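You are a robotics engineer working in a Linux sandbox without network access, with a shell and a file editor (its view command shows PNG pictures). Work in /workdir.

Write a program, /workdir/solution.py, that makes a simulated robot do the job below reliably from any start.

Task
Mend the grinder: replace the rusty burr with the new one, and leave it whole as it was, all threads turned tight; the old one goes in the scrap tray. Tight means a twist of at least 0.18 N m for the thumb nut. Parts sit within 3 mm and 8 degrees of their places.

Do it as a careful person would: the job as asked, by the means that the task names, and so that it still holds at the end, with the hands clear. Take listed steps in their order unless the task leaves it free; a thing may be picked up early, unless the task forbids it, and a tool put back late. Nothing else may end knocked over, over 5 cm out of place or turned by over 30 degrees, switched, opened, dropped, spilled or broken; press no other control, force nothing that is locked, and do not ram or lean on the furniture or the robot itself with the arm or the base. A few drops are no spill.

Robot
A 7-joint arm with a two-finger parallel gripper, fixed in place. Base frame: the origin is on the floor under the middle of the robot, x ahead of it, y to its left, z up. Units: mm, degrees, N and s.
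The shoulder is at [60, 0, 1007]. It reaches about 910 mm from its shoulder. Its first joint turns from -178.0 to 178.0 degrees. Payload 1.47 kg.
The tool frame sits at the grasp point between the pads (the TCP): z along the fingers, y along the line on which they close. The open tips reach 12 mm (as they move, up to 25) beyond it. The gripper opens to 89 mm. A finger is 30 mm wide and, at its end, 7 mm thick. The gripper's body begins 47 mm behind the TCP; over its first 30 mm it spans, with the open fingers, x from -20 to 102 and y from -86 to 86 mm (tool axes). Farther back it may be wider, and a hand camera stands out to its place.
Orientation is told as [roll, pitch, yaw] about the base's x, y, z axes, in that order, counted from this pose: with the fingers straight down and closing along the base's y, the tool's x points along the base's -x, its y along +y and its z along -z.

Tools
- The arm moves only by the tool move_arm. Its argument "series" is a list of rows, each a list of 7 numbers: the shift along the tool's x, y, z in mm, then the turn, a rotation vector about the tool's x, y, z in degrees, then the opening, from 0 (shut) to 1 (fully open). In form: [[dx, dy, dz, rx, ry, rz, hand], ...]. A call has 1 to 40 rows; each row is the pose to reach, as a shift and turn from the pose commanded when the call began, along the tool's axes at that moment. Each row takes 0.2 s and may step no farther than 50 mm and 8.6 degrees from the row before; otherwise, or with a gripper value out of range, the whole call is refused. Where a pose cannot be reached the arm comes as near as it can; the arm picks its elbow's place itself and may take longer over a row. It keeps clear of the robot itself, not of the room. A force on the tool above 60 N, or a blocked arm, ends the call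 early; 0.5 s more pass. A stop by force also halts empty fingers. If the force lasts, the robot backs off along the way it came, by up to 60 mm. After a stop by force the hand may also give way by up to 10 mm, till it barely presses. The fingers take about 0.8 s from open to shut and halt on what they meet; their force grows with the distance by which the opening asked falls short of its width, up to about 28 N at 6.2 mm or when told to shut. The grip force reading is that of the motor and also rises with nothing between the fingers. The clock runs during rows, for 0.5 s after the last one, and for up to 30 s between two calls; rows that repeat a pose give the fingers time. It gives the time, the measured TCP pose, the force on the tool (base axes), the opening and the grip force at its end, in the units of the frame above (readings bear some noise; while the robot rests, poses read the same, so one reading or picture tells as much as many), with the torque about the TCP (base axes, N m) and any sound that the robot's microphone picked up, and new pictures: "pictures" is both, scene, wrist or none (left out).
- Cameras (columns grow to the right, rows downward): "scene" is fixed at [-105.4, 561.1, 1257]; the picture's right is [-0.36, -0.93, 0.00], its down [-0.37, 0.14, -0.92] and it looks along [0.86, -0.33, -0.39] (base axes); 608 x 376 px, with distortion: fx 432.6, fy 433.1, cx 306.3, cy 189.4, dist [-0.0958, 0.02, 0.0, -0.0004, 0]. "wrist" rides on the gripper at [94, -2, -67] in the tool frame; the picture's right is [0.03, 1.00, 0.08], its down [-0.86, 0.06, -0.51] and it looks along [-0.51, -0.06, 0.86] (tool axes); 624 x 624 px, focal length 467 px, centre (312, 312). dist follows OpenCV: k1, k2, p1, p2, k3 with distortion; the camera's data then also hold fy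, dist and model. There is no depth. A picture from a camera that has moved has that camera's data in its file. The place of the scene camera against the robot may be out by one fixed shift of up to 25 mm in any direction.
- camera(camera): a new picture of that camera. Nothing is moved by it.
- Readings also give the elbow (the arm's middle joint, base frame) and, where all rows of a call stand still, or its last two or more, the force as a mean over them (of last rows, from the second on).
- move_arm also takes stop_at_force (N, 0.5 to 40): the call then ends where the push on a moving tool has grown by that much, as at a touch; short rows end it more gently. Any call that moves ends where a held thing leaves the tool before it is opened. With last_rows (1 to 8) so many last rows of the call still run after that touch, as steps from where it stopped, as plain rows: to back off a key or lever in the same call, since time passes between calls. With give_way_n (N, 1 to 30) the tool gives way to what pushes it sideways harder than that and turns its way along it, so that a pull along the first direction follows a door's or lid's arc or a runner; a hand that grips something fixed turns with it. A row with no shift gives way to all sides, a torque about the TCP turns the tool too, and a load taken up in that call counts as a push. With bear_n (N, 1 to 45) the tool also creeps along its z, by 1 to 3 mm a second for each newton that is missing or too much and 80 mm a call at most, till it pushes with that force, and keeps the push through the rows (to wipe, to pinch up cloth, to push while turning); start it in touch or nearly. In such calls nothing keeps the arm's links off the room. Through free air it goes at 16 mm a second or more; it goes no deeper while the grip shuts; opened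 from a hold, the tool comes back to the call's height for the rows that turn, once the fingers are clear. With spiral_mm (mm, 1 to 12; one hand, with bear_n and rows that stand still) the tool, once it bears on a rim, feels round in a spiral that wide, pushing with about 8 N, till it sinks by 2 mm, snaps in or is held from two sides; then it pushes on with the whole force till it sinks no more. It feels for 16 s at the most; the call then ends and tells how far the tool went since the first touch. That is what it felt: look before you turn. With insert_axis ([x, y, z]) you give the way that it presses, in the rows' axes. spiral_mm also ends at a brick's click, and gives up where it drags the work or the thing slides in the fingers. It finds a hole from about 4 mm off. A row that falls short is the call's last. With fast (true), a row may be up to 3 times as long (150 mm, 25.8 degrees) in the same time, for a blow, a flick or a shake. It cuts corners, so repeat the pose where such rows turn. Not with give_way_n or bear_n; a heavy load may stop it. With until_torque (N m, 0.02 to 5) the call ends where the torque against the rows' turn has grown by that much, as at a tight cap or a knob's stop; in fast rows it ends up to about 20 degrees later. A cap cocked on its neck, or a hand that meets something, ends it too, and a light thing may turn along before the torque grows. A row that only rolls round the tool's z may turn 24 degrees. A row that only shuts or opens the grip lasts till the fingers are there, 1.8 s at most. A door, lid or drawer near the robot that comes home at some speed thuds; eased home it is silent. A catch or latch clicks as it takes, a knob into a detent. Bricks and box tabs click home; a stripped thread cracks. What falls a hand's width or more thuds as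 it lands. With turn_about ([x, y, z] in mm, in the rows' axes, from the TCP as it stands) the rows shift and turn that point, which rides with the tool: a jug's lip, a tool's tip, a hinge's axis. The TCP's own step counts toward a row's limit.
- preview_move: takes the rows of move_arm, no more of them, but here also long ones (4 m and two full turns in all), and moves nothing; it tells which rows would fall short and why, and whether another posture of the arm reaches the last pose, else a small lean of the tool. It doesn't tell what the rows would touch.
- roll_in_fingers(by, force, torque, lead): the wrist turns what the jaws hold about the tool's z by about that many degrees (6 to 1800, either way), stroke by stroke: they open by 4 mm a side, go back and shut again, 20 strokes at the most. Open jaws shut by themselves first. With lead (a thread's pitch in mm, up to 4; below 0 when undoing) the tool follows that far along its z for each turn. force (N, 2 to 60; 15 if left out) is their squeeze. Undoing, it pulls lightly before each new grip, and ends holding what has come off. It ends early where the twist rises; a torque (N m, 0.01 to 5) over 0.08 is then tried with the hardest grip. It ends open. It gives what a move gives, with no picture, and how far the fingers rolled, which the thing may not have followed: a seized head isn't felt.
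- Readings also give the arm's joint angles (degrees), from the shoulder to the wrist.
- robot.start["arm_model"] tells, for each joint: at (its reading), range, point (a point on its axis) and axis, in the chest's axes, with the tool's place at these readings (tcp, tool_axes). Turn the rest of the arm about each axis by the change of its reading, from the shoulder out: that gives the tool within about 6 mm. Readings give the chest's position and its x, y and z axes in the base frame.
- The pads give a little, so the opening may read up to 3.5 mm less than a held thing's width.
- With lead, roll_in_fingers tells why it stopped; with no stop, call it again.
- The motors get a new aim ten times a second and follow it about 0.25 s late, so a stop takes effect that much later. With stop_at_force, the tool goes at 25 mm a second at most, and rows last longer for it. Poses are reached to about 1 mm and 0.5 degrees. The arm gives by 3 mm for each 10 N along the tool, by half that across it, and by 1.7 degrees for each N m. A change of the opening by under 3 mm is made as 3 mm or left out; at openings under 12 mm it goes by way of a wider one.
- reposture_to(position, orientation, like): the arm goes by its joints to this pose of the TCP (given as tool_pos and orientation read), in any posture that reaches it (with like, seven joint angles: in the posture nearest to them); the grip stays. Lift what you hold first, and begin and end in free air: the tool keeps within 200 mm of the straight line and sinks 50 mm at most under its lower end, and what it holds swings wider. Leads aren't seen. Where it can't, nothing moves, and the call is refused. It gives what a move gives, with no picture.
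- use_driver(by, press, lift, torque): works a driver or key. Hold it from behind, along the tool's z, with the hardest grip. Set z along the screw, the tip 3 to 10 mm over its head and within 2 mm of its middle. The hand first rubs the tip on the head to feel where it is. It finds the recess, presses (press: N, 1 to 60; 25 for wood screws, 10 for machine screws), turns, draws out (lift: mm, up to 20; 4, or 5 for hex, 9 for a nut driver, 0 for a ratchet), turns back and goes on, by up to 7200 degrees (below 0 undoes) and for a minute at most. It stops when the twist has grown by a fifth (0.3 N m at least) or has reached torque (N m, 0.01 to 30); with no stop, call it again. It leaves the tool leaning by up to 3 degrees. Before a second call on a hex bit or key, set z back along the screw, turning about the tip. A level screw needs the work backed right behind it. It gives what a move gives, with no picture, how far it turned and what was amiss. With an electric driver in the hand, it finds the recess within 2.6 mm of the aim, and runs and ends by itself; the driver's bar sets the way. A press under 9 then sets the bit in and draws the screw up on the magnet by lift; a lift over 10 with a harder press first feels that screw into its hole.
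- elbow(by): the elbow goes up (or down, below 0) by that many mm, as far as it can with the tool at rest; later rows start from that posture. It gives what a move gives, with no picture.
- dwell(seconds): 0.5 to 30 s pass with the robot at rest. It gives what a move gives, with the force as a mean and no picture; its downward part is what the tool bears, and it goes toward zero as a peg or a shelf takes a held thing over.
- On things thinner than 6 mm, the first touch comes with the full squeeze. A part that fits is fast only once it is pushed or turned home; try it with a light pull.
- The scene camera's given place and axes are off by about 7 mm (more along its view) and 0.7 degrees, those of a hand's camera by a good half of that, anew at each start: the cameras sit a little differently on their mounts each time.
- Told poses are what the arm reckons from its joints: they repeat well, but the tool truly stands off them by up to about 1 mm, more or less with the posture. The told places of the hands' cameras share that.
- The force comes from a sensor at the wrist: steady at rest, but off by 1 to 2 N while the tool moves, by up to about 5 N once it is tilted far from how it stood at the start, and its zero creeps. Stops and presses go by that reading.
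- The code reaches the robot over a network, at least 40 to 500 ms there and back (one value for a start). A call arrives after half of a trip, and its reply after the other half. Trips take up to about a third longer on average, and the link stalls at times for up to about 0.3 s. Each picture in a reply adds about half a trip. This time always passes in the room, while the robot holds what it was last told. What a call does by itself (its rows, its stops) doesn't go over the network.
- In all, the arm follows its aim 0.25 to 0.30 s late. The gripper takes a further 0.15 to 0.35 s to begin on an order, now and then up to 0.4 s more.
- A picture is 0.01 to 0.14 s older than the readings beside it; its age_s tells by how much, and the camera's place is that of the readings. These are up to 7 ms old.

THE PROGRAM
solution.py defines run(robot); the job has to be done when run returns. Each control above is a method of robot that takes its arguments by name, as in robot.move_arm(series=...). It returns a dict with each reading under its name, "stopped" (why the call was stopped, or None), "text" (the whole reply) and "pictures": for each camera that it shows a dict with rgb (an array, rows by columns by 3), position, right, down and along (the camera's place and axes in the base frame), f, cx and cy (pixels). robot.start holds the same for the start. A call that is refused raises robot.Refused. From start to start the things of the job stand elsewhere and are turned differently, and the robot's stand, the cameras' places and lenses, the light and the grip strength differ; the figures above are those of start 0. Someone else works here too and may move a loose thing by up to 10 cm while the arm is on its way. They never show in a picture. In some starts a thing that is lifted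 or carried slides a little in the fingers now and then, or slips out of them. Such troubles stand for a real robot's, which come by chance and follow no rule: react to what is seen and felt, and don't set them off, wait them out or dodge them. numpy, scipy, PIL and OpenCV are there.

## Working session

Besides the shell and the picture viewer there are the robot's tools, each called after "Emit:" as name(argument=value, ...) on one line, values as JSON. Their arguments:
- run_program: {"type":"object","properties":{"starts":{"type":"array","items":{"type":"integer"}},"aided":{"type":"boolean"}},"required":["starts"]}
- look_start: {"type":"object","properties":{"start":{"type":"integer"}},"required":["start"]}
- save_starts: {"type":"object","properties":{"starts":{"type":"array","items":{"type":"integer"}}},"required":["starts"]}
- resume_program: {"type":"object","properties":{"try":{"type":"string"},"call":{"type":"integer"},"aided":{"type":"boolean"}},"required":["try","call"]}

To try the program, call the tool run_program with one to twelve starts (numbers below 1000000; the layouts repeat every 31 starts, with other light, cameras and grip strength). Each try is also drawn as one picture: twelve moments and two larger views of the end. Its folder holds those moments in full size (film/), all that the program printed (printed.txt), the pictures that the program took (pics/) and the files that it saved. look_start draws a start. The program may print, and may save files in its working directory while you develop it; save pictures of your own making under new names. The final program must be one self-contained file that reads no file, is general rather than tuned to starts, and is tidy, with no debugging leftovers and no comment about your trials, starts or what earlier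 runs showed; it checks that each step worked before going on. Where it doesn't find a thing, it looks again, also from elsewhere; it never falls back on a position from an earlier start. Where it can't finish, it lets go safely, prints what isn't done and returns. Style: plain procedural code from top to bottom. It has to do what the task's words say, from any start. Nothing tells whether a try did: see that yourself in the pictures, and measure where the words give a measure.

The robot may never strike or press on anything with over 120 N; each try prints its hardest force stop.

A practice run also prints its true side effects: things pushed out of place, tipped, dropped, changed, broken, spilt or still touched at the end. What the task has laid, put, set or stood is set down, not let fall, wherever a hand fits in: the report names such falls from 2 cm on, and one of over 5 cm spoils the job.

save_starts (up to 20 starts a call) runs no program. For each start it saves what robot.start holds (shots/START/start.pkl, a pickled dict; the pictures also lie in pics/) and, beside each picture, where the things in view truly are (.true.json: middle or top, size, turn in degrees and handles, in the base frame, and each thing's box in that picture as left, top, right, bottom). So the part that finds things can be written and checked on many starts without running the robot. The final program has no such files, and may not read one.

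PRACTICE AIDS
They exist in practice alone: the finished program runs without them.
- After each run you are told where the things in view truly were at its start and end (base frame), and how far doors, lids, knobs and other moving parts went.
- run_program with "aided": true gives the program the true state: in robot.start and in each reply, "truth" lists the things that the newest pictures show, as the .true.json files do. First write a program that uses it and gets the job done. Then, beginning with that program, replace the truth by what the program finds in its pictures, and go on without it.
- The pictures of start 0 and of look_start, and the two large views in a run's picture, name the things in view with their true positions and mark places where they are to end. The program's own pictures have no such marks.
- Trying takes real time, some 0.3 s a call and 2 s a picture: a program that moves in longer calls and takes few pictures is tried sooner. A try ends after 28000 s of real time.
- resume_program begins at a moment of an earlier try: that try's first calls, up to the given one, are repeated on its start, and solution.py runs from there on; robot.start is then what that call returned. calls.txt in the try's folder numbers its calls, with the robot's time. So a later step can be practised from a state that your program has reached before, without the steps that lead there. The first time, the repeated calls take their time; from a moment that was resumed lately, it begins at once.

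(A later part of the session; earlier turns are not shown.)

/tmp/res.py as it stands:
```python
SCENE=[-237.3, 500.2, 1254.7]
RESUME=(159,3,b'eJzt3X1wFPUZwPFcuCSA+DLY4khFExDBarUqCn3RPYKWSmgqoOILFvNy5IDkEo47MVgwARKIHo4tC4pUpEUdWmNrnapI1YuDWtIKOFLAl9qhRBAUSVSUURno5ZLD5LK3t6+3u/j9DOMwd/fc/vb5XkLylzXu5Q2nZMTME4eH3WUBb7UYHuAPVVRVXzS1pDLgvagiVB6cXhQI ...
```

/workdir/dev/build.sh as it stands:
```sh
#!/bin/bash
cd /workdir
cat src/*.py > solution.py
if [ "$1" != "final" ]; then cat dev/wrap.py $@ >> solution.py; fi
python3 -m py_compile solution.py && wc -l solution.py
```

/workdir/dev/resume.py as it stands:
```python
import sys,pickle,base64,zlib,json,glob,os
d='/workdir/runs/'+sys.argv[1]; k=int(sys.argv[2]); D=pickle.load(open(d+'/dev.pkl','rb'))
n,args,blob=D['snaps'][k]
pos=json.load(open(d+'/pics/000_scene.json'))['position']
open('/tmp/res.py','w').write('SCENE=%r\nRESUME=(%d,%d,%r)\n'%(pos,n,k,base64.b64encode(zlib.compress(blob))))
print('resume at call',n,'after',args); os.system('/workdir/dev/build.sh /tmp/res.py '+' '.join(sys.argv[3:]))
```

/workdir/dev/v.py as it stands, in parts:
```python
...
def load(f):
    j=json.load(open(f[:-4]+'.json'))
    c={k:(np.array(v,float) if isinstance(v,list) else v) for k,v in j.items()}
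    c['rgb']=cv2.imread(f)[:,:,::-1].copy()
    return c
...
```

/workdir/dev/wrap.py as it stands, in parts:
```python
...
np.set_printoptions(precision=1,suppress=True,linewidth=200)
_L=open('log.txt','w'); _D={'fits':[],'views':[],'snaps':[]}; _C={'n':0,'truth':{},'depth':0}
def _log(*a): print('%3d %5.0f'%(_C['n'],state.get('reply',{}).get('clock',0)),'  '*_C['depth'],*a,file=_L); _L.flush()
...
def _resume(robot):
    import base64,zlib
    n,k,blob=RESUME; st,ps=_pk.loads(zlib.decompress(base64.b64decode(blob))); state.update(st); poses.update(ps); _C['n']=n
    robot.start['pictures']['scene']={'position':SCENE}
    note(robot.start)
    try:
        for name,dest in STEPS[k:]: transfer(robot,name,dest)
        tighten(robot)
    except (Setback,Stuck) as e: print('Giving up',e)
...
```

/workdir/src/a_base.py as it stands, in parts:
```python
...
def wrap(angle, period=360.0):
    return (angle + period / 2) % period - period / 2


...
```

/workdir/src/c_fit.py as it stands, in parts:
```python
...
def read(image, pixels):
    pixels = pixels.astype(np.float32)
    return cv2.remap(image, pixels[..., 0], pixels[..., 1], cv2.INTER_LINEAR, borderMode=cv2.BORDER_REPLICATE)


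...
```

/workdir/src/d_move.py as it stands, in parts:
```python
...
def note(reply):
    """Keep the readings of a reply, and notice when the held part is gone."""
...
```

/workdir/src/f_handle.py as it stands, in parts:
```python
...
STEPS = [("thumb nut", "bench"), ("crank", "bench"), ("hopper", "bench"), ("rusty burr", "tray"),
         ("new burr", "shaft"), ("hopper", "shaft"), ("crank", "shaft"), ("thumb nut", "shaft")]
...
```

```bash
cd /workdir && sed -i "s/_C={'n':0,/_C={'q':0,'n':0,/" dev/wrap.py && python3 - <<'E'
p='/workdir/dev/wrap.py'; s=open(p).read()
s=s.replace("n,k,blob=RESUME; st","_,SCENE,n,k,blob=min(RESUME,key=lambda r:np.linalg.norm(np.array(r[0])-robot.start['tool_pos'])); st")
s=s.replace("    note(robot.start)\n    try:\n        for name,dest in STEPS[k:]","    note(robot.start); _D['snaps']=[None]*(k+1)\n    if 'experiment' in globals(): return experiment(robot)\n    try:\n        for name,dest in STEPS[k:]")
open(p,'w').write(s)
open('/workdir/dev/resume.py','w').write('''import sys,pickle,base64,zlib,json,glob,os
R=[];X=[]
for a in sys.argv[1:]:
    if ':' not in a: X.append(a); continue
    t,k=a.split(':'); k=int(k); d='/workdir/runs/'+t; D=pickle.load(open(d+'/dev.pkl','rb'))
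    n,args,blob=D['snaps'][k]
    pos=json.load(open(sorted(glob.glob('/workdir/runs/*_'+t.split('_')[1]+'/pics/000_scene.json'))[0]))['position']
    R.append((pickle.loads(blob)[0]['tool'][:3,3].tolist(),pos,n,k,base64.b64encode(zlib.compress(blob))))
    print(t,'resume at call',n,'after',args)
open('/tmp/res.py','w').write('RESUME=%r\\n'%R); os.system('/workdir/dev/build.sh /tmp/res.py '+' '.join(X))
''')
E
python3 dev/resume.py 016_start11:3 016_start4:3 016_start22:3
```

```text
1172 solution.py
016_start11 resume at call 159 after ['hopper', 'bench']
016_start4 resume at call 145 after ['hopper', 'bench']
016_start22 resume at call 158 after ['hopper', 'bench']
```

Emit:
resume_program(try="016_start11", call=159, aided=true)

```text
start 11: the program ran to its end; ended at 770 s after 247 calls; force stops 0; side effects: none; picture: runs/018_start11/film.png
truly, at the start (base frame, mm): coffee grinder middle [427.0, 342.0, 818.0], turned -49.0 degrees; new burr middle [309.0, 497.0, 748.0], turned -46.0 degrees; hopper middle [430.0, 344.0, 845.0], turned -49.0 degrees; crank middle [458.0, 312.0, 897.0], turned -49.0 degrees; thumb nut middle [430.0, 344.0, 898.0], turned -49.0 degrees; rusty burr middle [430.0, 344.0, 825.0], turned -49.0 degrees; mill scrap top [661.0, 98.0, 739.0], turned -36.0 degrees
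truly, at the end (base frame, mm): coffee grinder middle [426.0, 342.0, 818.0], turned -49.0 degrees; new burr middle [429.0, 345.0, 825.0], turned -4.0 degrees; hopper middle [430.0, 345.0, 845.0], turned -46.0 degrees; crank middle [456.0, 311.0, 897.0], turned -52.0 degrees; thumb nut middle [429.0, 345.0, 898.0], turned -114.0 degrees; rusty burr middle [658.0, 96.0, 752.0], turned -25.0 degrees; mill scrap top [661.0, 98.0, 739.0], turned -36.0 degrees; scrap tray middle [661.0, 98.0, 747.0], turned -36.0 degrees; leaflet middle [748.0, 564.0, 866.0], turned -30.0 degrees
```

```bash
cd /workdir; cut -c1-170 runs/018_start11/log.txt | head -120
```

```text
159   316  > transfer rusty burr tray
163   325    track tray True q0.00 (661.7 98.7 734.7 y143.3 t0.0) TRUE [661.0, 98.0] z735.0 y-36.0 t0
165   329    track grinder True q0.91 (430.9 344.5 734.7 y40.9 t0.0) TRUE [427.0, 342.0] z735.0 y-49.0 t0
165   329    track rusty burr True q0.96 (430.9 344.4 811.2 y4.8 t0.0) TRUE [430.0, 345.0] z813.0 y-49.0 t0
169   337    feel False tool-target [-0.6  0.1  0.4] F [-0.3, -0.2, -0.7]
170   339    feel True tool-target [ 0.6 -0.5  3.5] F [-0.3, -0.1, -0.2]
172   342    grasp rusty burr w 34.9 q0.97 hold [-14.4  -0.5  26.9] [ -0.3 -44.8   0.1] TRUE [430.0, 345.0] z813.0 y-49.0 t0
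173   350    feel False tool-target [ 0.   0.7 -0.6] F [-0.1, -0.3, -2.3]
177   357    track tray True q0.97 (658.3 95.2 734.7 y143.1 t0.0) TRUE [661.0, 98.0] z735.0 y-36.0 t0
177   357    > set_down
179   360      check_hold q0.95 hold [-16.5  -0.5  29. ] [  2.  -43.6  -0.8] (659.4 95.0 767.7 y31.9 t2.0) TRUE [659.0, 95.0] z772.0 y-25.0 t0
180   362      feel False tool-target [ 0.1 -0.3  0. ] F [-0.5, -0.6, -1.7]
181   366      feel True tool-target [-0.4  0.5  4.7] F [-0.5, -0.6, -0.6]
186   373    track rusty burr True q1.00 (658.4 95.8 738.7 y48.1 t0.0) TRUE [658.0, 96.0] z739.0 y-25.0 t0
186   373  > transfer new burr shaft
190   383    track new burr True q0.75 (309.5 496.6 734.7 y16.9 t0.0) TRUE [309.0, 497.0] z735.0 y-46.0 t0
195   390    feel False tool-target [ 0.6  0.6 -0.2] F [0.0, -0.9, 0.1]
196   393    feel True tool-target [-0.2  0.2  3.1] F [-0.6, -0.7, 0.2]
198   396    grasp new burr w 34.0 q0.82 hold [-13.6   0.8  26.7] [  0.1 -45.3  -0. ] TRUE [308.0, 497.0] z735.0 y-45.0 t0
199   398    feel False tool-target [ 0.1 -0.1 -0.8] F [-0.5, -1.0, -1.5]
199   398    > thread_on
202   406      track grinder True q0.85 (429.9 343.7 734.7 y40.9 t0.0) TRUE [427.0, 342.0] z735.0 y-49.0 t0
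202   406      check_hold q0.82 hold [-14.9   0.8  27.9] [ -2.5 -43.8   1. ] (430.1 343.9 911.7 y55.5 t2.6) TRUE [429.0, 344.0] z914.0 y-5.0 t0
207   423      feel True tool-target [ 0.1 -0.2  9.9] F [0.0, 0.2, -0.8]
212   430      feel True tool-target [-0.6 -0.   5.4] F [0.7, -1.3, -1.4]
216   436    track grinder True q0.92 (429.2 343.3 734.7 y40.8 t0.0) TRUE [426.0, 342.0] z735.0 y-49.0 t0
216   436    track new burr True q0.68 (429.2 343.3 811.2 y70.7 t0.0) TRUE [429.0, 345.0] z813.0 y-4.0 t0
216   436  > transfer hopper shaft
218   440    track hopper True q0.80 (200.0 571.1 734.7 y162.0 t0.0) TRUE [200.0, 572.0] z735.0 y-16.0 t0
223   449    feel False tool-target [-0.4 -0.4  0. ] F [-0.2, 0.2, 0.6]
224   451    feel False tool-target [-0.4  0.2  1. ] F [-0.5, 0.0, 0.3]
226   454    grasp hopper w 21.1 q0.71 hold [-1.1  0.6 77.4] [-0.4 -0.4  0. ] TRUE [199.0, 572.0] z735.0 y-16.0 t0
227   456    feel False tool-target [ 0.  -0.1  0.4] F [0.0, 0.0, -2.5]
227   456    > thread_on
230   463      track grinder True q0.93 (429.8 344.0 734.7 y40.8 t0.0) TRUE [426.0, 342.0] z735.0 y-49.0 t0
230   463      check_hold q0.71 hold [-1.1  0.5 77. ] [-0.4 -0.9  0. ] (429.0 342.7 914.4 y133.8 t0.6) TRUE [429.0, 344.0] z914.0 y-47.0 t0
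235   480      feel True tool-target [ 0.2 -0.5  6. ] F [-0.3, -0.2, -1.9]
239   486    track grinder True q0.90 (429.7 344.1 734.7 y40.8 t0.0) TRUE [426.0, 342.0] z735.0 y-49.0 t0
239   486    track hopper True q0.71 (430.2 344.6 812.4 y133.9 t0.0) TRUE [430.0, 345.0] z813.0 y-46.0 t0
239   486  > transfer crank shaft
242   491    track crank True q0.82 (401.6 504.2 734.7 y56.6 t0.0) TRUE [425.0, 541.0] z735.0 y57.0 t0
247   500    feel False tool-target [-0.5 -0.1  0.3] F [-0.1, 0.4, 0.3]
248   502    feel False tool-target [ 0.  -0.1 -0.9] F [0.0, 0.4, 0.0]
250   505    grasp crank w 17.6 q0.90 hold [ 0.3 -0.3 26.2] [-0.2 -0.   0. ] TRUE [425.0, 541.0] z735.0 y56.0 t0
251   507    feel False tool-target [ 0.  -0.7  1.4] F [-0.2, -0.2, -0.8]
251   507    > thread_on
254   515      track grinder True q0.82 (429.9 344.4 734.7 y40.8 t0.0) TRUE [426.0, 342.0] z735.0 y-49.0 t0
254   515      check_hold q0.89 hold [ 0.3 -0.2 26.3] [-0.3 -0.3  0. ] (430.0 344.4 912.2 y-49.2 t0.5) TRUE [457.0, 312.0] z912.0 y-49.0 t1
257   522      feel True tool-target [ 0.2 -0.1  5.5] F [0.4, -0.3, 0.5]
261   528    track grinder True q0.86 (429.8 344.5 734.7 y40.8 t0.0) TRUE [426.0, 342.0] z735.0 y-49.0 t0
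261   528    track crank True q0.70 (429.8 344.6 876.8 y-49.3 t4.4) TRUE [458.0, 311.0] z871.0 y-49.0 t4
261   528  > transfer thumb nut shaft
264   534    track thumb nut True q1.00 (611.6 325.6 734.7 y96.8 t0.0) TRUE [611.0, 326.0] z735.0 y53.0 t0
267   541    feel False tool-target [-0.2 -0.1 -0.2] F [0.1, -0.1, 0.5]
268   543    feel False tool-target [0.2 0.1 1. ] F [0.3, 0.3, 0.7]
270   546    grasp thumb nut w 23.2 q0.89 hold [-0.1  0.  28.6] [0. 0. 0.] TRUE [611.0, 326.0] z735.0 y53.0 t0
271   548    feel False tool-target [ 0.4 -0.1  0.5] F [-0.1, 0.1, -0.9]
271   548    > thread_on
274   554      track grinder True q0.91 (429.8 344.1 734.7 y40.8 t0.0) TRUE [426.0, 342.0] z735.0 y-49.0 t0
274   554      check_hold q0.84 hold [-0.1  0.  28.1] [-0.4  3.1 -0. ] (430.2 344.7 913.8 y109.4 t3.2) TRUE [429.0, 345.0] z914.0 y66.0 t0
278   560      feel True tool-target [-0.5 -0.2 12. ] F [0.1, 0.2, 0.9]
282   566    track grinder True q0.91 (429.6 344.0 734.7 y40.8 t0.0) TRUE [426.0, 342.0] z735.0 y-49.0 t0
282   566    track thumb nut True q0.91 (429.6 344.1 892.0 y118.2 t0.0) TRUE [429.0, 345.0] z892.0 y66.0 t0
282   566  > tighten
283   567    track grinder True q0.90 (429.6 344.0 734.7 y40.8 t0.0) TRUE [426.0, 342.0] z735.0 y-49.0 t0
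283   567    track thumb nut True q0.93 (429.6 344.2 892.1 y123.9 t0.0) TRUE [429.0, 345.0] z892.0 y66.0 t0
288   575    feel False tool-target [-0.1  0.4  0.2] F [-0.1, 0.2, 0.6]
289   576    feel False tool-target [ 0.4 -0.9 -0.3] F [0.2, 0.1, 0.3]
292   581    track grinder True q0.91 (429.8 344.0 734.7 y40.8 t0.0) TRUE [426.0, 342.0] z735.0 y-49.0 t0
292   581    track thumb nut True q0.98 (429.7 344.0 892.1 y123.7 t0.0) TRUE [429.0, 345.0] z892.0 y66.0 t0
299   594    track grinder True q0.91 (429.8 343.9 734.7 y40.8 t0.0) TRUE [426.0, 342.0] z735.0 y-49.0 t0
299   594    track thumb nut True q0.97 (429.5 343.8 891.5 y122.4 t0.0) TRUE [429.0, 345.0] z892.0 y159.0 t0
308   610    track grinder True q0.91 (429.9 344.2 734.7 y40.8 t0.0) TRUE [426.0, 342.0] z735.0 y-49.0 t0
308   610    track thumb nut True q0.97 (429.5 344.0 890.9 y122.0 t0.0) TRUE [429.0, 345.0] z891.0 y-111.0 t0
317   626    track grinder True q0.91 (429.9 344.0 734.7 y40.8 t0.0) TRUE [426.0, 342.0] z735.0 y-49.0 t0
317   626    track thumb nut True q0.95 (429.4 343.9 890.2 y121.4 t0.0) TRUE [429.0, 345.0] z890.0 y-21.0 t0
324   640    track grinder True q0.92 (429.9 343.9 734.7 y40.8 t0.0) TRUE [426.0, 342.0] z735.0 y-49.0 t0
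324   640    track thumb nut True q0.95 (429.4 343.8 889.6 y122.1 t0.0) TRUE [429.0, 344.0] z890.0 y69.0 t0
332   655    track grinder True q0.92 (430.0 344.0 734.7 y40.8 t0.0) TRUE [426.0, 342.0] z735.0 y-49.0 t0
332   655    track thumb nut True q0.96 (429.3 343.8 889.0 y121.9 t0.0) TRUE [429.0, 344.0] z889.0 y159.0 t0
339   668    track grinder True q0.91 (430.1 344.0 734.7 y40.8 t0.0) TRUE [426.0, 342.0] z735.0 y-49.0 t0
339   668    track thumb nut True q0.98 (429.4 343.9 888.4 y121.3 t0.0) TRUE [429.0, 344.0] z888.0 y-110.0 t0
348   688    track grinder True q0.91 (430.0 344.2 734.7 y40.7 t0.0) TRUE [426.0, 342.0] z735.0 y-49.0 t0
348   688    track thumb nut True q0.96 (429.3 344.1 887.7 y118.7 t0.0) TRUE [429.0, 345.0] z887.0 y-21.0 t0
357   708    track grinder True q0.91 (430.0 344.0 734.7 y40.8 t0.0) TRUE [426.0, 342.0] z735.0 y-49.0 t0
357   708    track thumb nut True q0.97 (429.2 344.0 886.9 y117.9 t0.0) TRUE [429.0, 344.0] z887.0 y70.0 t0
364   721    track grinder True q0.90 (429.6 343.9 734.7 y40.8 t0.0) TRUE [426.0, 342.0] z735.0 y-49.0 t0
364   721    track thumb nut True q0.79 (429.2 344.0 886.3 y116.7 t0.0) TRUE [429.0, 344.0] z886.0 y-93.0 t0
406   769    track grinder True q0.91 (430.2 344.3 734.7 y40.6 t0.0) TRUE [426.0, 342.0] z735.0 y-49.0 t0
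406   769    track thumb nut True q0.73 (429.9 344.2 884.8 y108.3 t0.0) TRUE [429.0, 345.0] z886.0 y-114.0 t0
406   769  END {'grinder': '(430.2 344.3 734.7 y40.6 t0.0)', 'thumb nut': '(429.9 344.2 884.8 y108.3 t0.0)', 'crank': '(430.1 344.5 876.8 y-49.5 t4.4)', 'hopper': '(430.6
```

```bash
cd /workdir && cat dev/c; awk '$1>=338' runs/018_start11/moves.txt | dev/c 190; cat runs/018_start11/printed.txt | tail -5 | cut -c1-400; ls runs/018_start11
```

```text
#!/bin/bash
sed 's/move_arm //; s/{}//; s/stop_at_force/sf/; s/, /,/g; s/{.position.*like.: \[[^]]*\]}//; s/{.pictures.: .wrist.}/pic/' | cut -c1-${1:-150}
338   667 11  [430.7,343.8,916.3] [0.1,0.0,-4.8] F [0.4,0.4,0.2] T [-0.08,0.05,0.01] w 35.6 J [12,11,32,114,-7,57,-127] 
339   668 1 pic [430.7,344.0,916.4] [0.1,0.0,-5.0] F [0.2,0.6,0.0] T [-0.1,0.02,0.01] w 35.6 J [12,11,32,114,-7,57,-127] 
340   669 1  [429.7,344.5,916.2] [0.1,0.0,-5.0] F [0.5,0.5,0.0] T [-0.09,0.06,0.01] w 35.6 J [12,11,32,114,-7,57,-127] 
341   670 1  [429.6,343.3,917.1] [0.1,0.0,-5.0] F [0.0,0.6,0.5] T [-0.09,0.01,0.01] w 35.6 J [12,11,32,114,-7,57,-127] 
342   671 1  [430.8,344.2,917.0] [0.1,0.0,-5.5] F [0.1,0.6,0.0] T [-0.1,0.02,0.01] w 35.6 J [12,11,32,114,-7,57,-127] 
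343   673 2  [430.8,344.1,917.0] [0.1,0.1,-5.5] F [0.0,0.3,0.2] T [-0.07,0.02,0.01] w 24.4 J [12,11,32,114,-7,57,-127] 
344   674 2  [430.8,344.1,917.0] [0.1,0.0,-5.5] F [-1.3,-0.6,4.0] T [-0.17,0.04,0.01] w 24.4 J [12,11,32,114,-7,57,-127] 
345   682 33 {'until_torque': 0.1} [429.4,344.5,916.3] [0.0,0.0,90.4] F [-3.1,0.7,2.7] T [-0.12,0.0,0.02] w 23.7 J [34,10,10,114,-2,57,134] 
346   684 2  [429.4,344.5,916.4] [0.0,0.0,90.4] F [0.0,0.5,0.3] T [-0.08,-0.01,0.01] w 35.6 J [34,10,10,114,-2,57,134] 
347   687 12  [431.0,343.7,915.3] [0.0,0.0,-4.5] F [0.2,0.5,-0.3] T [-0.09,0.02,0.01] w 35.6 J [12,11,32,114,-7,57,-127] 
348   688 1 pic [430.5,343.9,914.8] [0.0,0.0,-4.7] F [0.1,0.4,0.3] T [-0.07,0.01,0.01] w 35.6 J [12,12,32,114,-7,57,-127] 
349   689 1  [429.5,344.7,917.0] [0.0,0.0,-5.2] F [0.2,0.5,0.5] T [-0.08,0.02,0.0] w 35.6 J [12,11,32,114,-7,57,-127] 
350   690 1  [430.6,344.0,915.7] [0.0,0.0,-5.2] F [0.0,0.6,0.7] T [-0.1,0.0,0.0] w 35.6 J [12,11,32,114,-7,57,-127] 
351   691 1  [430.5,344.1,915.7] [0.0,0.0,-5.2] F [0.1,0.5,0.3] T [-0.08,0.02,0.01] w 35.6 J [12,11,32,114,-7,57,-127] 
352   693 2  [430.6,344.1,915.8] [0.0,0.0,-4.9] F [0.2,0.8,0.5] T [-0.12,0.03,0.02] w 23.9 J [12,11,32,114,-7,57,-127] 
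353   694 2  [430.6,344.2,915.8] [0.0,-0.1,-4.9] F [1.9,-0.3,2.5] T [-0.09,0.01,0.02] w 23.9 J [12,11,32,114,-7,57,-127] 
354   702 33 {'until_torque': 0.1} [429.9,344.5,915.1] [-0.1,-0.1,91.1] F [-1.7,3.8,0.3] T [-0.12,-0.04,0.01] w 23.7 J [33,10,10,114,-2,56,133] 
355   703 2  [429.8,343.7,915.2] [-0.1,-0.1,91.1] F [0.3,0.8,0.5] T [-0.12,0.05,0.02] w 35.6 J [33,10,10,114,-2,56,133] 
356   706 11  [430.0,343.8,914.8] [0.1,-0.1,-5.0] F [0.0,0.7,0.6] T [-0.12,-0.02,0.01] w 35.6 J [12,11,32,114,-7,56,-127] 
357   708 1 pic [430.0,343.8,914.9] [0.1,-0.1,-5.3] F [0.1,0.7,0.4] T [-0.1,0.01,0.0] w 35.6 J [12,11,32,114,-7,56,-127] 
358   709 1  [430.1,344.1,915.0] [-0.3,0.0,-4.8] F [-0.3,0.4,0.2] T [-0.08,-0.04,0.01] w 35.6 J [12,12,32,114,-8,57,-127] 
359   711 2  [430.3,344.2,915.8] [-0.4,0.0,-4.8] F [0.1,0.4,0.4] T [-0.03,-0.02,0.01] w 24.4 J [12,12,32,113,-8,57,-127] 
360   712 2  [430.4,344.2,915.8] [-0.4,0.0,-4.8] F [-0.9,-0.8,4.1] T [-0.1,0.07,0.02] w 24.4 J [12,12,32,113,-8,57,-127] 
361   717 33 {'until_torque': 0.1} [429.8,344.0,915.3] [0.0,-0.2,-162.9] F [0.3,1.2,0.6] T [-0.07,0.02,0.01] w 23.7 J [26,10,18,114,-4,57,28] stopped in row 21: the torque grew by the amount
362   719 2  [429.8,344.1,915.3] [0.0,-0.2,-162.9] F [-0.2,0.4,0.6] T [-0.08,-0.04,0.01] w 34.9 J [26,10,18,114,-4,57,28] 
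363   720 3  [429.5,344.3,915.4] [-0.2,-0.1,-92.0] F [-0.4,0.7,0.3] T [-0.12,-0.07,0.01] w 34.9 J [20,11,24,114,-5,57,-41] 
364   721 1 pic [429.3,344.2,915.5] [-0.2,-0.1,-92.2] F [-0.2,0.6,0.4] T [-0.09,-0.03,0.0] w 34.9 J [20,11,24,114,-5,57,-41] 
365   722 1  [430.2,343.9,914.4] [-0.2,-0.2,-92.2] F [0.3,0.9,0.5] T [-0.14,0.04,0.01] w 34.9 J [20,11,24,114,-5,57,-41] 
366   724 1  [429.0,344.1,914.6] [0.0,0.3,-91.7] F [0.1,0.7,0.6] T [-0.11,0.02,0.0] w 34.9 J [20,10,24,114,-5,56,-42] 
367   724 1  [429.9,342.7,914.8] [0.4,-0.3,-92.3] F [-0.1,1.0,0.1] T [-0.16,-0.03,0.0] w 34.9 J [20,10,24,114,-6,56,-41] 
368   726 2  [429.5,343.0,915.0] [0.3,-0.3,-92.2] F [-0.9,0.9,0.9] T [-0.16,0.03,0.01] w 25.2 J [20,10,24,114,-6,56,-41] 
369   728 2  [429.6,343.0,915.0] [0.3,-0.3,-92.2] F [-3.2,-1.7,7.7] T [-0.19,0.15,0.02] w 25.2 J [20,10,24,114,-6,56,-41] 
370   729 2  [429.6,343.0,915.0] [0.3,-0.3,-92.2] F [-4.2,-3.0,11.2] T [-0.2,0.23,0.03] w 25.2 J [20,10,24,114,-6,56,-41] 
371   730 1  [429.5,343.0,915.0] [0.4,-0.2,-93.4] F [-4.2,-2.9,10.8] T [-0.24,0.18,0.14] w 25.2 J [20,10,24,114,-6,56,-40] 
372   731 1  [429.5,343.0,914.9] [0.4,-0.2,-94.7] F [-4.6,-3.2,10.8] T [-0.18,0.11,0.15] w 25.2 J [20,10,24,114,-6,56,-38] 
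373   732 1  [429.6,343.0,914.8] [0.2,-0.1,-96.3] F [-5.0,-3.3,10.6] T [-0.21,0.05,0.19] w 25.2 J [20,10,24,114,-5,56,-37] 
374   733 1  [429.5,343.2,914.7] [0.4,0.0,-97.7] F [-4.5,-2.3,10.4] T [-0.24,0.07,0.15] w 25.2 J [21,10,24,114,-5,56,-36] 
375   734 1  [429.6,343.5,914.6] [0.6,0.1,-99.6] F [-3.6,-2.3,8.9] T [-0.18,0.12,0.16] w 25.2 J [21,10,23,114,-5,56,-34] 
376   735 1  [429.8,343.6,914.5] [0.2,0.2,-101.0] F [-3.5,-3.0,8.8] T [-0.09,0.06,0.13] w 25.2 J [21,10,23,114,-5,56,-32] 
377   736 1  [429.8,343.8,914.4] [0.3,0.1,-102.5] F [-3.5,-1.8,9.0] T [-0.21,0.08,0.11] w 25.2 J [21,10,23,114,-5,56,-31] 
378   737 1  [429.8,344.0,914.3] [0.5,0.1,-103.8] F [-3.4,-2.4,8.6] T [-0.18,0.11,0.11] w 25.2 J [21,10,23,114,-5,56,-29] 
379   738 1  [429.8,344.0,913.9] [0.4,0.1,-105.7] F [-2.5,-0.1,8.2] T [-0.14,0.1,0.04] w 24.8 J [21,10,23,114,-5,56,-28] 
380   740 1  [429.8,344.1,913.8] [0.5,0.3,-107.0] F [-2.2,-0.1,8.2] T [-0.18,0.14,0.06] w 24.8 J [21,10,23,114,-5,56,-26] 
381   741 1  [429.9,344.2,913.6] [0.3,0.1,-108.6] F [-2.8,-1.0,8.4] T [-0.17,0.02,0.02] w 24.8 J [22,10,23,114,-5,56,-25] 
382   742 1  [429.9,344.3,913.5] [0.5,0.4,-110.0] F [-2.8,-0.4,8.0] T [-0.16,-0.04,0.03] w 24.4 J [22,10,22,114,-5,56,-23] 
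383   743 1  [429.9,344.6,913.6] [0.2,0.2,-111.8] F [-2.1,-0.6,6.4] T [-0.09,0.04,0.0] w 24.4 J [22,10,22,114,-5,56,-22] 
384   744 1  [429.9,344.6,913.3] [0.3,0.4,-113.4] F [-2.3,0.1,6.7] T [-0.07,0.03,-0.09] w 24.4 J [22,10,22,114,-5,56,-20] 
385   745 1  [430.0,344.7,912.7] [0.4,0.1,-114.8] F [-2.2,-0.2,6.6] T [-0.03,0.07,-0.06] w 23.9 J [22,11,22,114,-5,56,-18] 
386   746 1  [430.0,344.6,912.5] [0.4,0.3,-116.1] F [-2.0,-0.2,6.3] T [-0.07,0.11,-0.07] w 23.9 J [22,10,22,114,-5,56,-17] 
387   747 1  [430.0,344.6,912.3] [0.3,0.1,-117.6] F [-1.5,0.5,5.6] T [-0.18,0.11,0.12] w 23.7 J [22,10,22,114,-5,56,-16] 
388   748 1  [430.0,344.5,912.3] [0.3,0.3,-118.8] F [-1.1,0.5,4.8] T [-0.14,0.1,0.15] w 23.7 J [22,10,22,114,-5,56,-15] 
389   749 1  [430.0,344.5,912.2] [0.3,0.3,-120.4] F [-0.9,0.5,4.7] T [-0.14,0.15,0.19] w 23.7 J [22,10,22,114,-5,56,-13] 
390   750 1  [430.1,344.6,912.2] [0.3,0.2,-121.8] F [-1.3,0.3,5.2] T [-0.03,0.06,0.17] w 23.2 J [23,10,22,114,-5,56,-12] 
391   752 1  [430.1,344.5,912.2] [0.3,0.3,-123.1] F [-1.2,0.5,5.0] T [-0.17,0.09,0.18] w 23.2 J [23,10,21,114,-5,56,-10] 
392   752 1  [430.1,344.5,912.2] [0.2,0.3,-124.9] F [-1.4,0.5,4.7] T [-0.16,0.05,0.19] w 23.2 J [23,10,21,114,-5,56,-9] 
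393   754 1  [430.1,344.6,912.2] [0.3,0.2,-126.4] F [-1.6,-0.2,5.2] T [-0.13,0.05,0.23] w 23.2 J [23,10,21,114,-5,56,-7] 
394   755 1  [430.1,344.5,912.2] [0.3,0.3,-127.6] F [-1.0,0.5,5.0] T [-0.21,0.11,0.21] w 23.2 J [23,10,21,114,-5,56,-6] 
395   756 1  [430.1,344.5,912.2] [0.2,0.3,-129.5] F [-1.2,0.1,4.9] T [-0.15,0.07,0.23] w 23.2 J [23,10,21,114,-5,56,-4] 
396   757 1  [430.1,344.5,912.2] [0.3,0.2,-130.7] F [-1.1,0.4,5.3] T [-0.2,0.1,0.18] w 23.2 J [23,10,21,114,-5,56,-3] 
397   758 1  [430.1,344.5,912.2] [0.3,0.3,-132.4] F [-1.0,0.2,4.8] T [-0.17,0.09,0.24] w 23.2 J [24,10,21,114,-5,56,-1] 
398   759 1  [430.1,344.5,912.2] [0.3,0.3,-133.6] F [-0.9,0.2,4.9] T [-0.14,0.08,0.24] w 23.2 J [24,10,20,114,-5,56,0] 
399   760 1  [430.1,344.5,912.2] [0.3,0.4,-135.5] F [-0.7,0.5,5.1] T [-0.21,0.13,0.26] w 23.2 J [24,10,20,114,-5,56,2] 
400   761 1  [430.1,344.5,912.2] [0.3,0.4,-136.6] F [-0.9,0.5,5.2] T [-0.23,0.09,0.27] w 23.2 J [24,10,20,114,-5,56,3] 
401   762 2  [430.1,344.5,912.2] [0.3,0.4,-136.9] F [0.9,3.3,2.5] T [-0.19,0.02,0.14] w 23.2 J [24,10,20,114,-5,56,3] 
402   764 2  [430.1,344.5,912.2] [0.3,0.4,-137.0] F [1.7,3.6,0.6] T [-0.11,0.03,0.09] w 23.2 J [24,10,20,114,-5,56,3] 
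403   765 2  [429.7,343.7,912.2] [0.3,0.2,-137.4] F [0.0,0.4,0.3] T [-0.07,0.0,0.0] w 32.3 J [24,10,20,114,-5,56,4] 
404   767 3  [429.7,343.8,945.7] [0.4,0.3,-137.4] F [0.1,0.4,0.4] T [-0.05,0.01,0.0] w 32.3 J [24,8,20,112,-4,61,3] 
405   768 1  [429.6,343.6,960.1] [-0.3,-0.1,-137.0] F [0.1,0.8,0.1] T [-0.12,0.01,0.01] w 88.8 J [23,8,20,110,-3,64,2] 
406   769 1 pic [429.6,343.6,960.0] [-0.3,-0.1,-137.0] F [-0.1,0.4,0.3] T [-0.06,-0.02,0.0] w 88.8 J [23,8,20,110,-3,64,2] 
calls.txt
dev.pkl
film
film.png
log.txt
moves.txt
pics
printed.txt
solution.py
```

View /workdir/runs/018_start11/film.png

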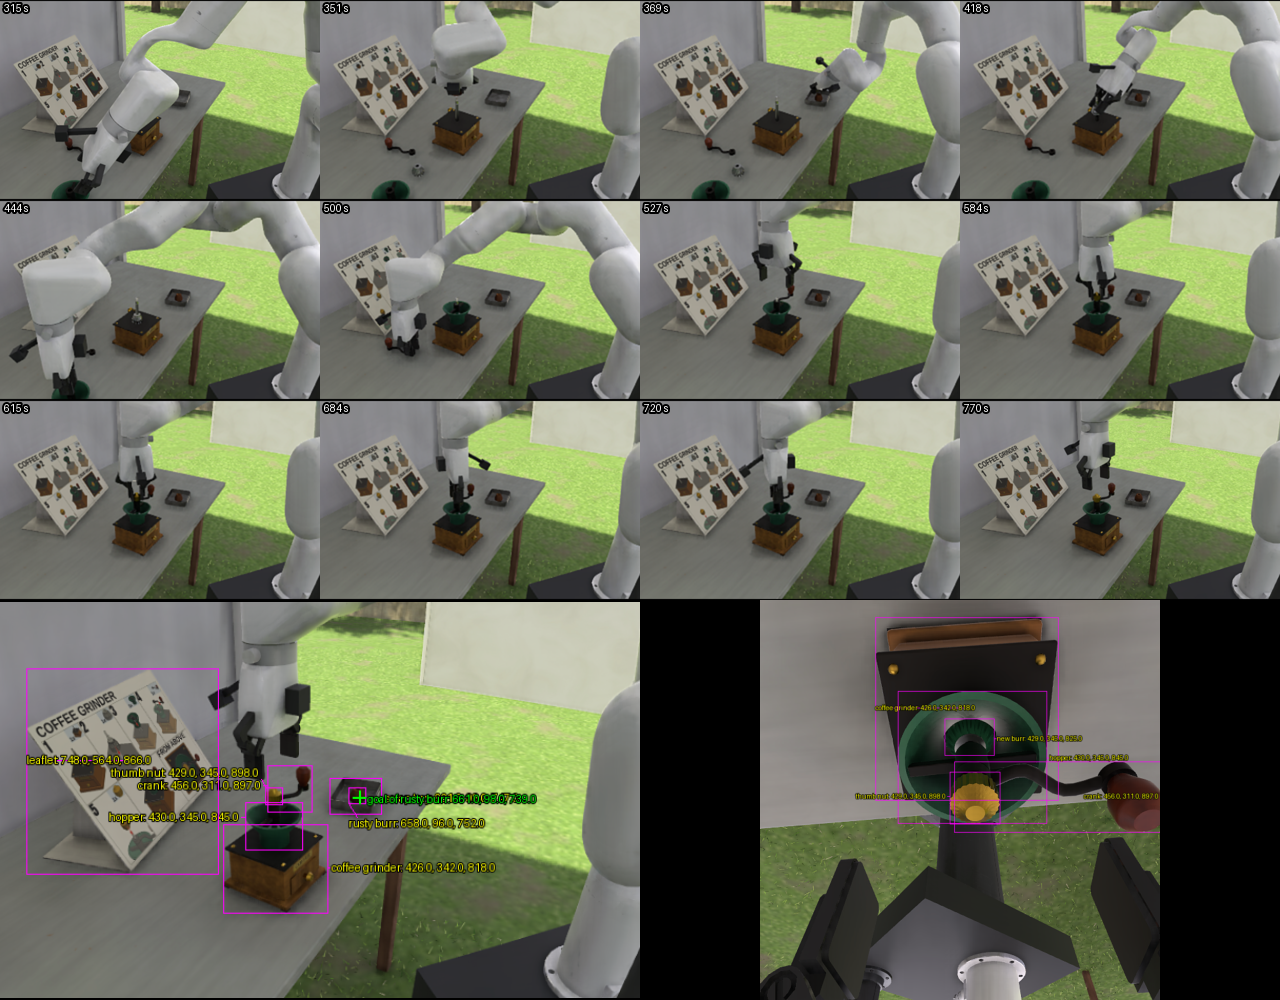

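```bash
cd /workdir && sed -n '1,2p;358,363p' runs/018_start11/calls.txt | cut -c1-200; cat > solution.py <<'E'
def run(robot):
    def tr(r): return [(t['name'][:6],t['yaw'],t['tilt'],t['foot_top_z'][0]) for t in r.get('truth') or [] if t['name'] in('crank','thumb nut','coffee grinder')]
    r=robot.move_arm(series=[[0,0,0,0,0,0,0]]*3,pictures='wrist'); print(tr(r))
    for k in range(3):
        d=(14-r['contact_force'][2])*0.4
        r=robot.move_arm(series=[[0,0,d/2,0,0,0,0]]+[[0,0,d,0,0,0,0]]*3); print(r['tool_pos'],r['contact_force'],r['ft_torque'])
    for k in range(30):
        r=robot.move_arm(series=[[0,0,0,0,0,1,0]]+[[0,0,0,0,0,2,0]]*4,pictures='wrist' if k%4==3 else 'none')
        print(r['tool_pos'][2],r['orientation'][2],r['contact_force'],r['ft_torque'][2],r['gripper_width'],tr(r) if k%4==3 else '',[l for l in r['text'].split('\n') if 'sound' in l] or '')
    print(r['text'])
    robot.move_arm(series=[[0,0,-3,0,0,0,0.5]]*3+[[0,0,-40,0,0,0,0.5]])
E
```

```text
1 2.8 s reposture_to
2 3.9 s move_arm
358 708.8 s move_arm
359 710.6 s move_arm
360 711.9 s move_arm
361 717.0 s move_arm
362 718.6 s move_arm
363 720.0 s move_arm
```

Emit:
resume_program(try="018_start11", call=361, aided=true)

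```text
start 11: the program ran to its end; ended at 782 s after 35 calls; force stops 0; side effects: none; picture: runs/019_start11/film.png
truly, at the start (base frame, mm): coffee grinder middle [427.0, 342.0, 818.0], turned -49.0 degrees; new burr middle [309.0, 497.0, 748.0], turned -46.0 degrees; hopper middle [430.0, 344.0, 845.0], turned -49.0 degrees; crank middle [458.0, 312.0, 897.0], turned -49.0 degrees; thumb nut middle [430.0, 344.0, 898.0], turned -49.0 degrees; rusty burr middle [430.0, 344.0, 825.0], turned -49.0 degrees; mill scrap top [661.0, 98.0, 739.0], turned -36.0 degrees
truly, at the end (base frame, mm): coffee grinder middle [427.0, 342.0, 818.0], turned -49.0 degrees; new burr middle [429.0, 345.0, 825.0], turned -4.0 degrees; hopper middle [430.0, 345.0, 845.0], turned -47.0 degrees; crank middle [454.0, 310.0, 897.0], turned -55.0 degrees; thumb nut middle [430.0, 345.0, 898.0], turned -134.0 degrees; rusty burr middle [658.0, 96.0, 752.0], turned -25.0 degrees; mill scrap top [661.0, 98.0, 739.0], turned -36.0 degrees; scrap tray middle [661.0, 98.0, 747.0], turned -36.0 degrees; leaflet middle [748.0, 564.0, 866.0], turned -30.0 degrees
 0.07, 0.03]
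[429.4, 344.1, 915.6] [-4.3, -3.5, 12.6] [-0.25, 0.09, 0.02]
[429.4, 344.2, 915.6] [-5.1, -4.1, 14.3] [-0.28, 0.08, 0.03]
915.6 -164.7 [-4.8, -4.1, 14.1] 0.1 23.7  
915.5 -166.6 [-5.0, -4.1, 14.4] 0.19 23.7  
915.5 -169.0 [-5.0, -4.1, 14.8] 0.12 23.7  
915.5 -170.7 [-4.2, -4.2, 14.1] 0.12 23.7 [('coffee', -49.0, 0, 735.0), ('crank', -50.0, 0, 876.0), ('thumb ', -101.0, 0, 886.0)] 
915.5 -172.6 [-4.6, -4.2, 14.3] 0.19 23.7  
915.5 -174.8 [-4.5, -4.0, 14.1] 0.13 23.7  
915.5 -176.8 [-4.7, -4.3, 14.7] 0.14 23.7  
915.5 -178.7 [-4.7, -3.7, 14.3] 0.17 23.7 [('coffee', -49.0, 0, 735.0), ('crank', -51.0, 0, 876.0), ('thumb ', -109.0, 0, 886.0)] 
915.5 179.5 [-3.6, -1.7, 13.7] 0.17 23.7  
915.5 177.4 [-3.3, -2.0, 13.4] 0.17 23.7  
915.5 175.5 [-3.5, -2.3, 13.4] 0.18 23.7  
915.4 173.6 [-2.8, -2.0, 13.5] 0.19 23.7 [('coffee', -49.0, 0, 735.0), ('crank', -52.0, 0, 876.0), ('thumb ', -117.0, 0, 886.0)] 
915.4 171.4 [-2.8, -2.2, 13.3] 0.19 23.7  
915.4 169.5 [-3.4, -1.8, 13.2] 0.2 23.7  
915.3 167.6 [-2.8, -1.7, 13.2] 0.21 23.7  
915.3 165.3 [-3.2, -1.9, 13.4] 0.23 23.7 [('coffee', -49.0, 0, 735.0), ('crank', -53.0, 0, 876.0), ('thumb ', -125.0, 0, 886.0)] 
915.0 163.4 [-3.0, -1.8, 13.1] 0.2 23.7  
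914.9 161.6 [-3.2, -2.1, 13.2] 0.22 23.7  
914.9 159.4 [-0.9, -1.9, 11.1] 0.23 23.7  
914.7 157.5 [-0.8, -1.5, 10.6] 0.24 23.9 [('coffee', -49.0, 0, 735.0), ('crank', -54.0, 0, 876.0), ('thumb ', -131.0, 0, 886.0)] 
914.5 155.4 [-1.0, -1.2, 11.0] 0.24 23.9  
914.5 153.5 [-0.5, -1.6, 10.4] 0.23 24.4  
914.2 151.5 [-0.6, -1.5, 10.9] 0.2 24.4  
914.0 149.6 [-0.4, -0.8, 9.2] 0.22 24.4 [('coffee', -49.0, 0, 735.0), ('crank', -55.0, 0, 876.0), ('thumb ', -133.0, 0, 886.0)] 
913.7 147.6 [-0.9, -1.0, 9.5] 0.22 24.8  
913.4 145.6 [-0.4, -1.1, 9.1] 0.2 24.8  
912.9 143.3 [-1.9, -0.8, 9.3] 0.16 24.8  
912.4 141.2 [0.2, -0.4, 7.6] 0.17 24.8 [('coffee', -49.0, 0, 735.0), ('crank', -55.0, 0, 876.0), ('thumb ', -134.0, 0, 886.0)] 
912.3 139.4 [0.5, -0.2, 7.6] 0.17 25.2  
912.1 137.4 [-1.0, -0.1, 6.5] 0.16 25.2  
clock: 780.4
tool_pos: [430.0, 344.6, 912.1]
orientation: [-0.1, -0.1, 137.4]
contact_force: [-1.0, -0.1, 6.5]
mean force: [-0.79, -0.21, 6.89]
ft_torque: [-0.02, 0.01, 0.16]
gripper_width: 25.2
grasp_force: 27.5
joint angles: [30.5, 10.2, 13.1, 114.2, -2.7, 55.8, 87.5]
elbow: [142.0, 61.9, 1286.1]
joints allow a turn about the tool's z of: [90.0, -270.0]
chest position: [0.1, -0.1, 1007.0]
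chest axes: [[1.0, 0.0, 0.0001], [0.0, 1.0, 0.0001], [-0.0001, -0.0001, 1.0]]
```

```bash
cd /workdir && cat > solution.py <<'E'
def run(robot):
    def tr(r): return [(t['name'][:2],t['yaw']) for t in r.get('truth') or [] if t['name'] in('crank','thumb nut','coffee grinder')]
    r=robot.move_arm(series=[[0,0,0,0,0,0,0]]*3,pictures='wrist'); print(tr(r))
    for k in range(2):
        d=(6-r['contact_force'][2])*0.4
        r=robot.move_arm(series=[[0,0,d/2,0,0,0,0]]+[[0,0,d,0,0,0,0]]*3)
    for T in (0.06,0.09,0.12,0.15,0.18,0.18,0.21,0.24,0.24,0.27,0.3,0.33,0.36):
        r=robot.move_arm(series=[[0,0,0,0,0,k,0] for k in range(1,21)],pictures='wrist',until_torque=T)
        print(T,r['tool_pos'][2],r['orientation'][2],r['contact_force'],r['ft_torque'][2],r['gripper_width'],tr(r),(r['stopped'] or '')[:17],[l for l in r['text'].split('\n') if 'sound' in l] or '')
        if not r['stopped']: break
    robot.move_arm(series=[[0,0,-3,0,0,0,0.5]]*3+[[0,0,-40,0,0,0,0.5]])
E
```

```text
(no output)
```

Emit:
resume_program(try="018_start11", call=361, aided=true)

```text
start 11: the program ran to its end; ended at 751 s after 17 calls; force stops 0; side effects: none; picture: runs/020_start11/film.png
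truly, at the start (base frame, mm): coffee grinder middle [427.0, 342.0, 818.0], turned -49.0 degrees; new burr middle [309.0, 497.0, 748.0], turned -46.0 degrees; hopper middle [430.0, 344.0, 845.0], turned -49.0 degrees; crank middle [458.0, 312.0, 897.0], turned -49.0 degrees; thumb nut middle [430.0, 344.0, 898.0], turned -49.0 degrees; rusty burr middle [430.0, 344.0, 825.0], turned -49.0 degrees; mill scrap top [661.0, 98.0, 739.0], turned -36.0 degrees
truly, at the end (base frame, mm): coffee grinder middle [426.0, 342.0, 818.0], turned -49.0 degrees; new burr middle [429.0, 345.0, 825.0], turned -4.0 degrees; hopper middle [429.0, 345.0, 845.0], turned -46.0 degrees; crank middle [456.0, 311.0, 897.0], turned -51.0 degrees; thumb nut middle [429.0, 345.0, 898.0], turned -123.0 degrees; rusty burr middle [658.0, 96.0, 752.0], turned -25.0 degrees; mill scrap top [661.0, 98.0, 739.0], turned -36.0 degrees; scrap tray middle [661.0, 98.0, 747.0], turned -36.0 degrees; leaflet middle [748.0, 564.0, 866.0], turned -30.0 degrees
[('co', -49.0), ('cr', -50.0), ('th', -93.0)]
0.06 915.6 -163.2 [0.2, 0.8, 0.6] -0.08 23.7 [('co', -49.0), ('cr', -50.0), ('th', -94.0)] stopped in row 2: 
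0.09 915.6 -163.3 [-0.1, 0.8, 0.7] -0.12 23.7 [('co', -49.0), ('cr', -50.0), ('th', -94.0)] stopped in row 3: 
0.12 915.6 -163.4 [0.3, 0.8, 0.3] -0.04 23.7 [('co', -49.0), ('cr', -50.0), ('th', -94.0)] stopped in row 2: 
0.15 915.6 -164.0 [-0.1, 0.3, 0.3] -0.07 23.7 [('co', -49.0), ('cr', -50.0), ('th', -95.0)] stopped in row 3: 
0.18 915.6 -166.3 [-0.2, 0.5, 0.6] -0.07 23.7 [('co', -49.0), ('cr', -50.0), ('th', -97.0)] stopped in row 4: 
0.18 915.6 -167.0 [0.1, 0.7, 0.0] -0.07 23.7 [('co', -49.0), ('cr', -50.0), ('th', -98.0)] stopped in row 3: 
0.21 915.6 -169.6 [-0.2, 1.1, -0.1] -0.08 23.7 [('co', -49.0), ('cr', -50.0), ('th', -100.0)] stopped in row 4: 
0.24 915.6 -174.2 [0.1, 0.9, 0.4] -0.05 23.7 [('co', -49.0), ('cr', -50.0), ('th', -105.0)] stopped in row 6: 
0.24 915.6 -175.2 [-0.3, 0.7, 0.4] -0.11 23.7 [('co', -49.0), ('cr', -50.0), ('th', -106.0)] stopped in row 3: 
0.27 915.6 -178.7 [-0.1, 0.6, 0.2] 0.0 23.7 [('co', -49.0), ('cr', -50.0), ('th', -110.0)] stopped in row 5: 
0.3 915.6 177.2 [-0.3, 0.9, 0.4] -0.08 23.7 [('co', -49.0), ('cr', -51.0), ('th', -114.0)] stopped in row 6: 
0.33 915.6 174.1 [0.1, 0.9, 0.4] -0.04 23.7 [('co', -49.0), ('cr', -51.0), ('th', -117.0)] stopped in row 5: 
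0.36 915.6 168.3 [-0.1, 0.9, 0.5] -0.09 23.7 [('co', -49.0), ('cr', -51.0), ('th', -123.0)] stopped in row 8:
```

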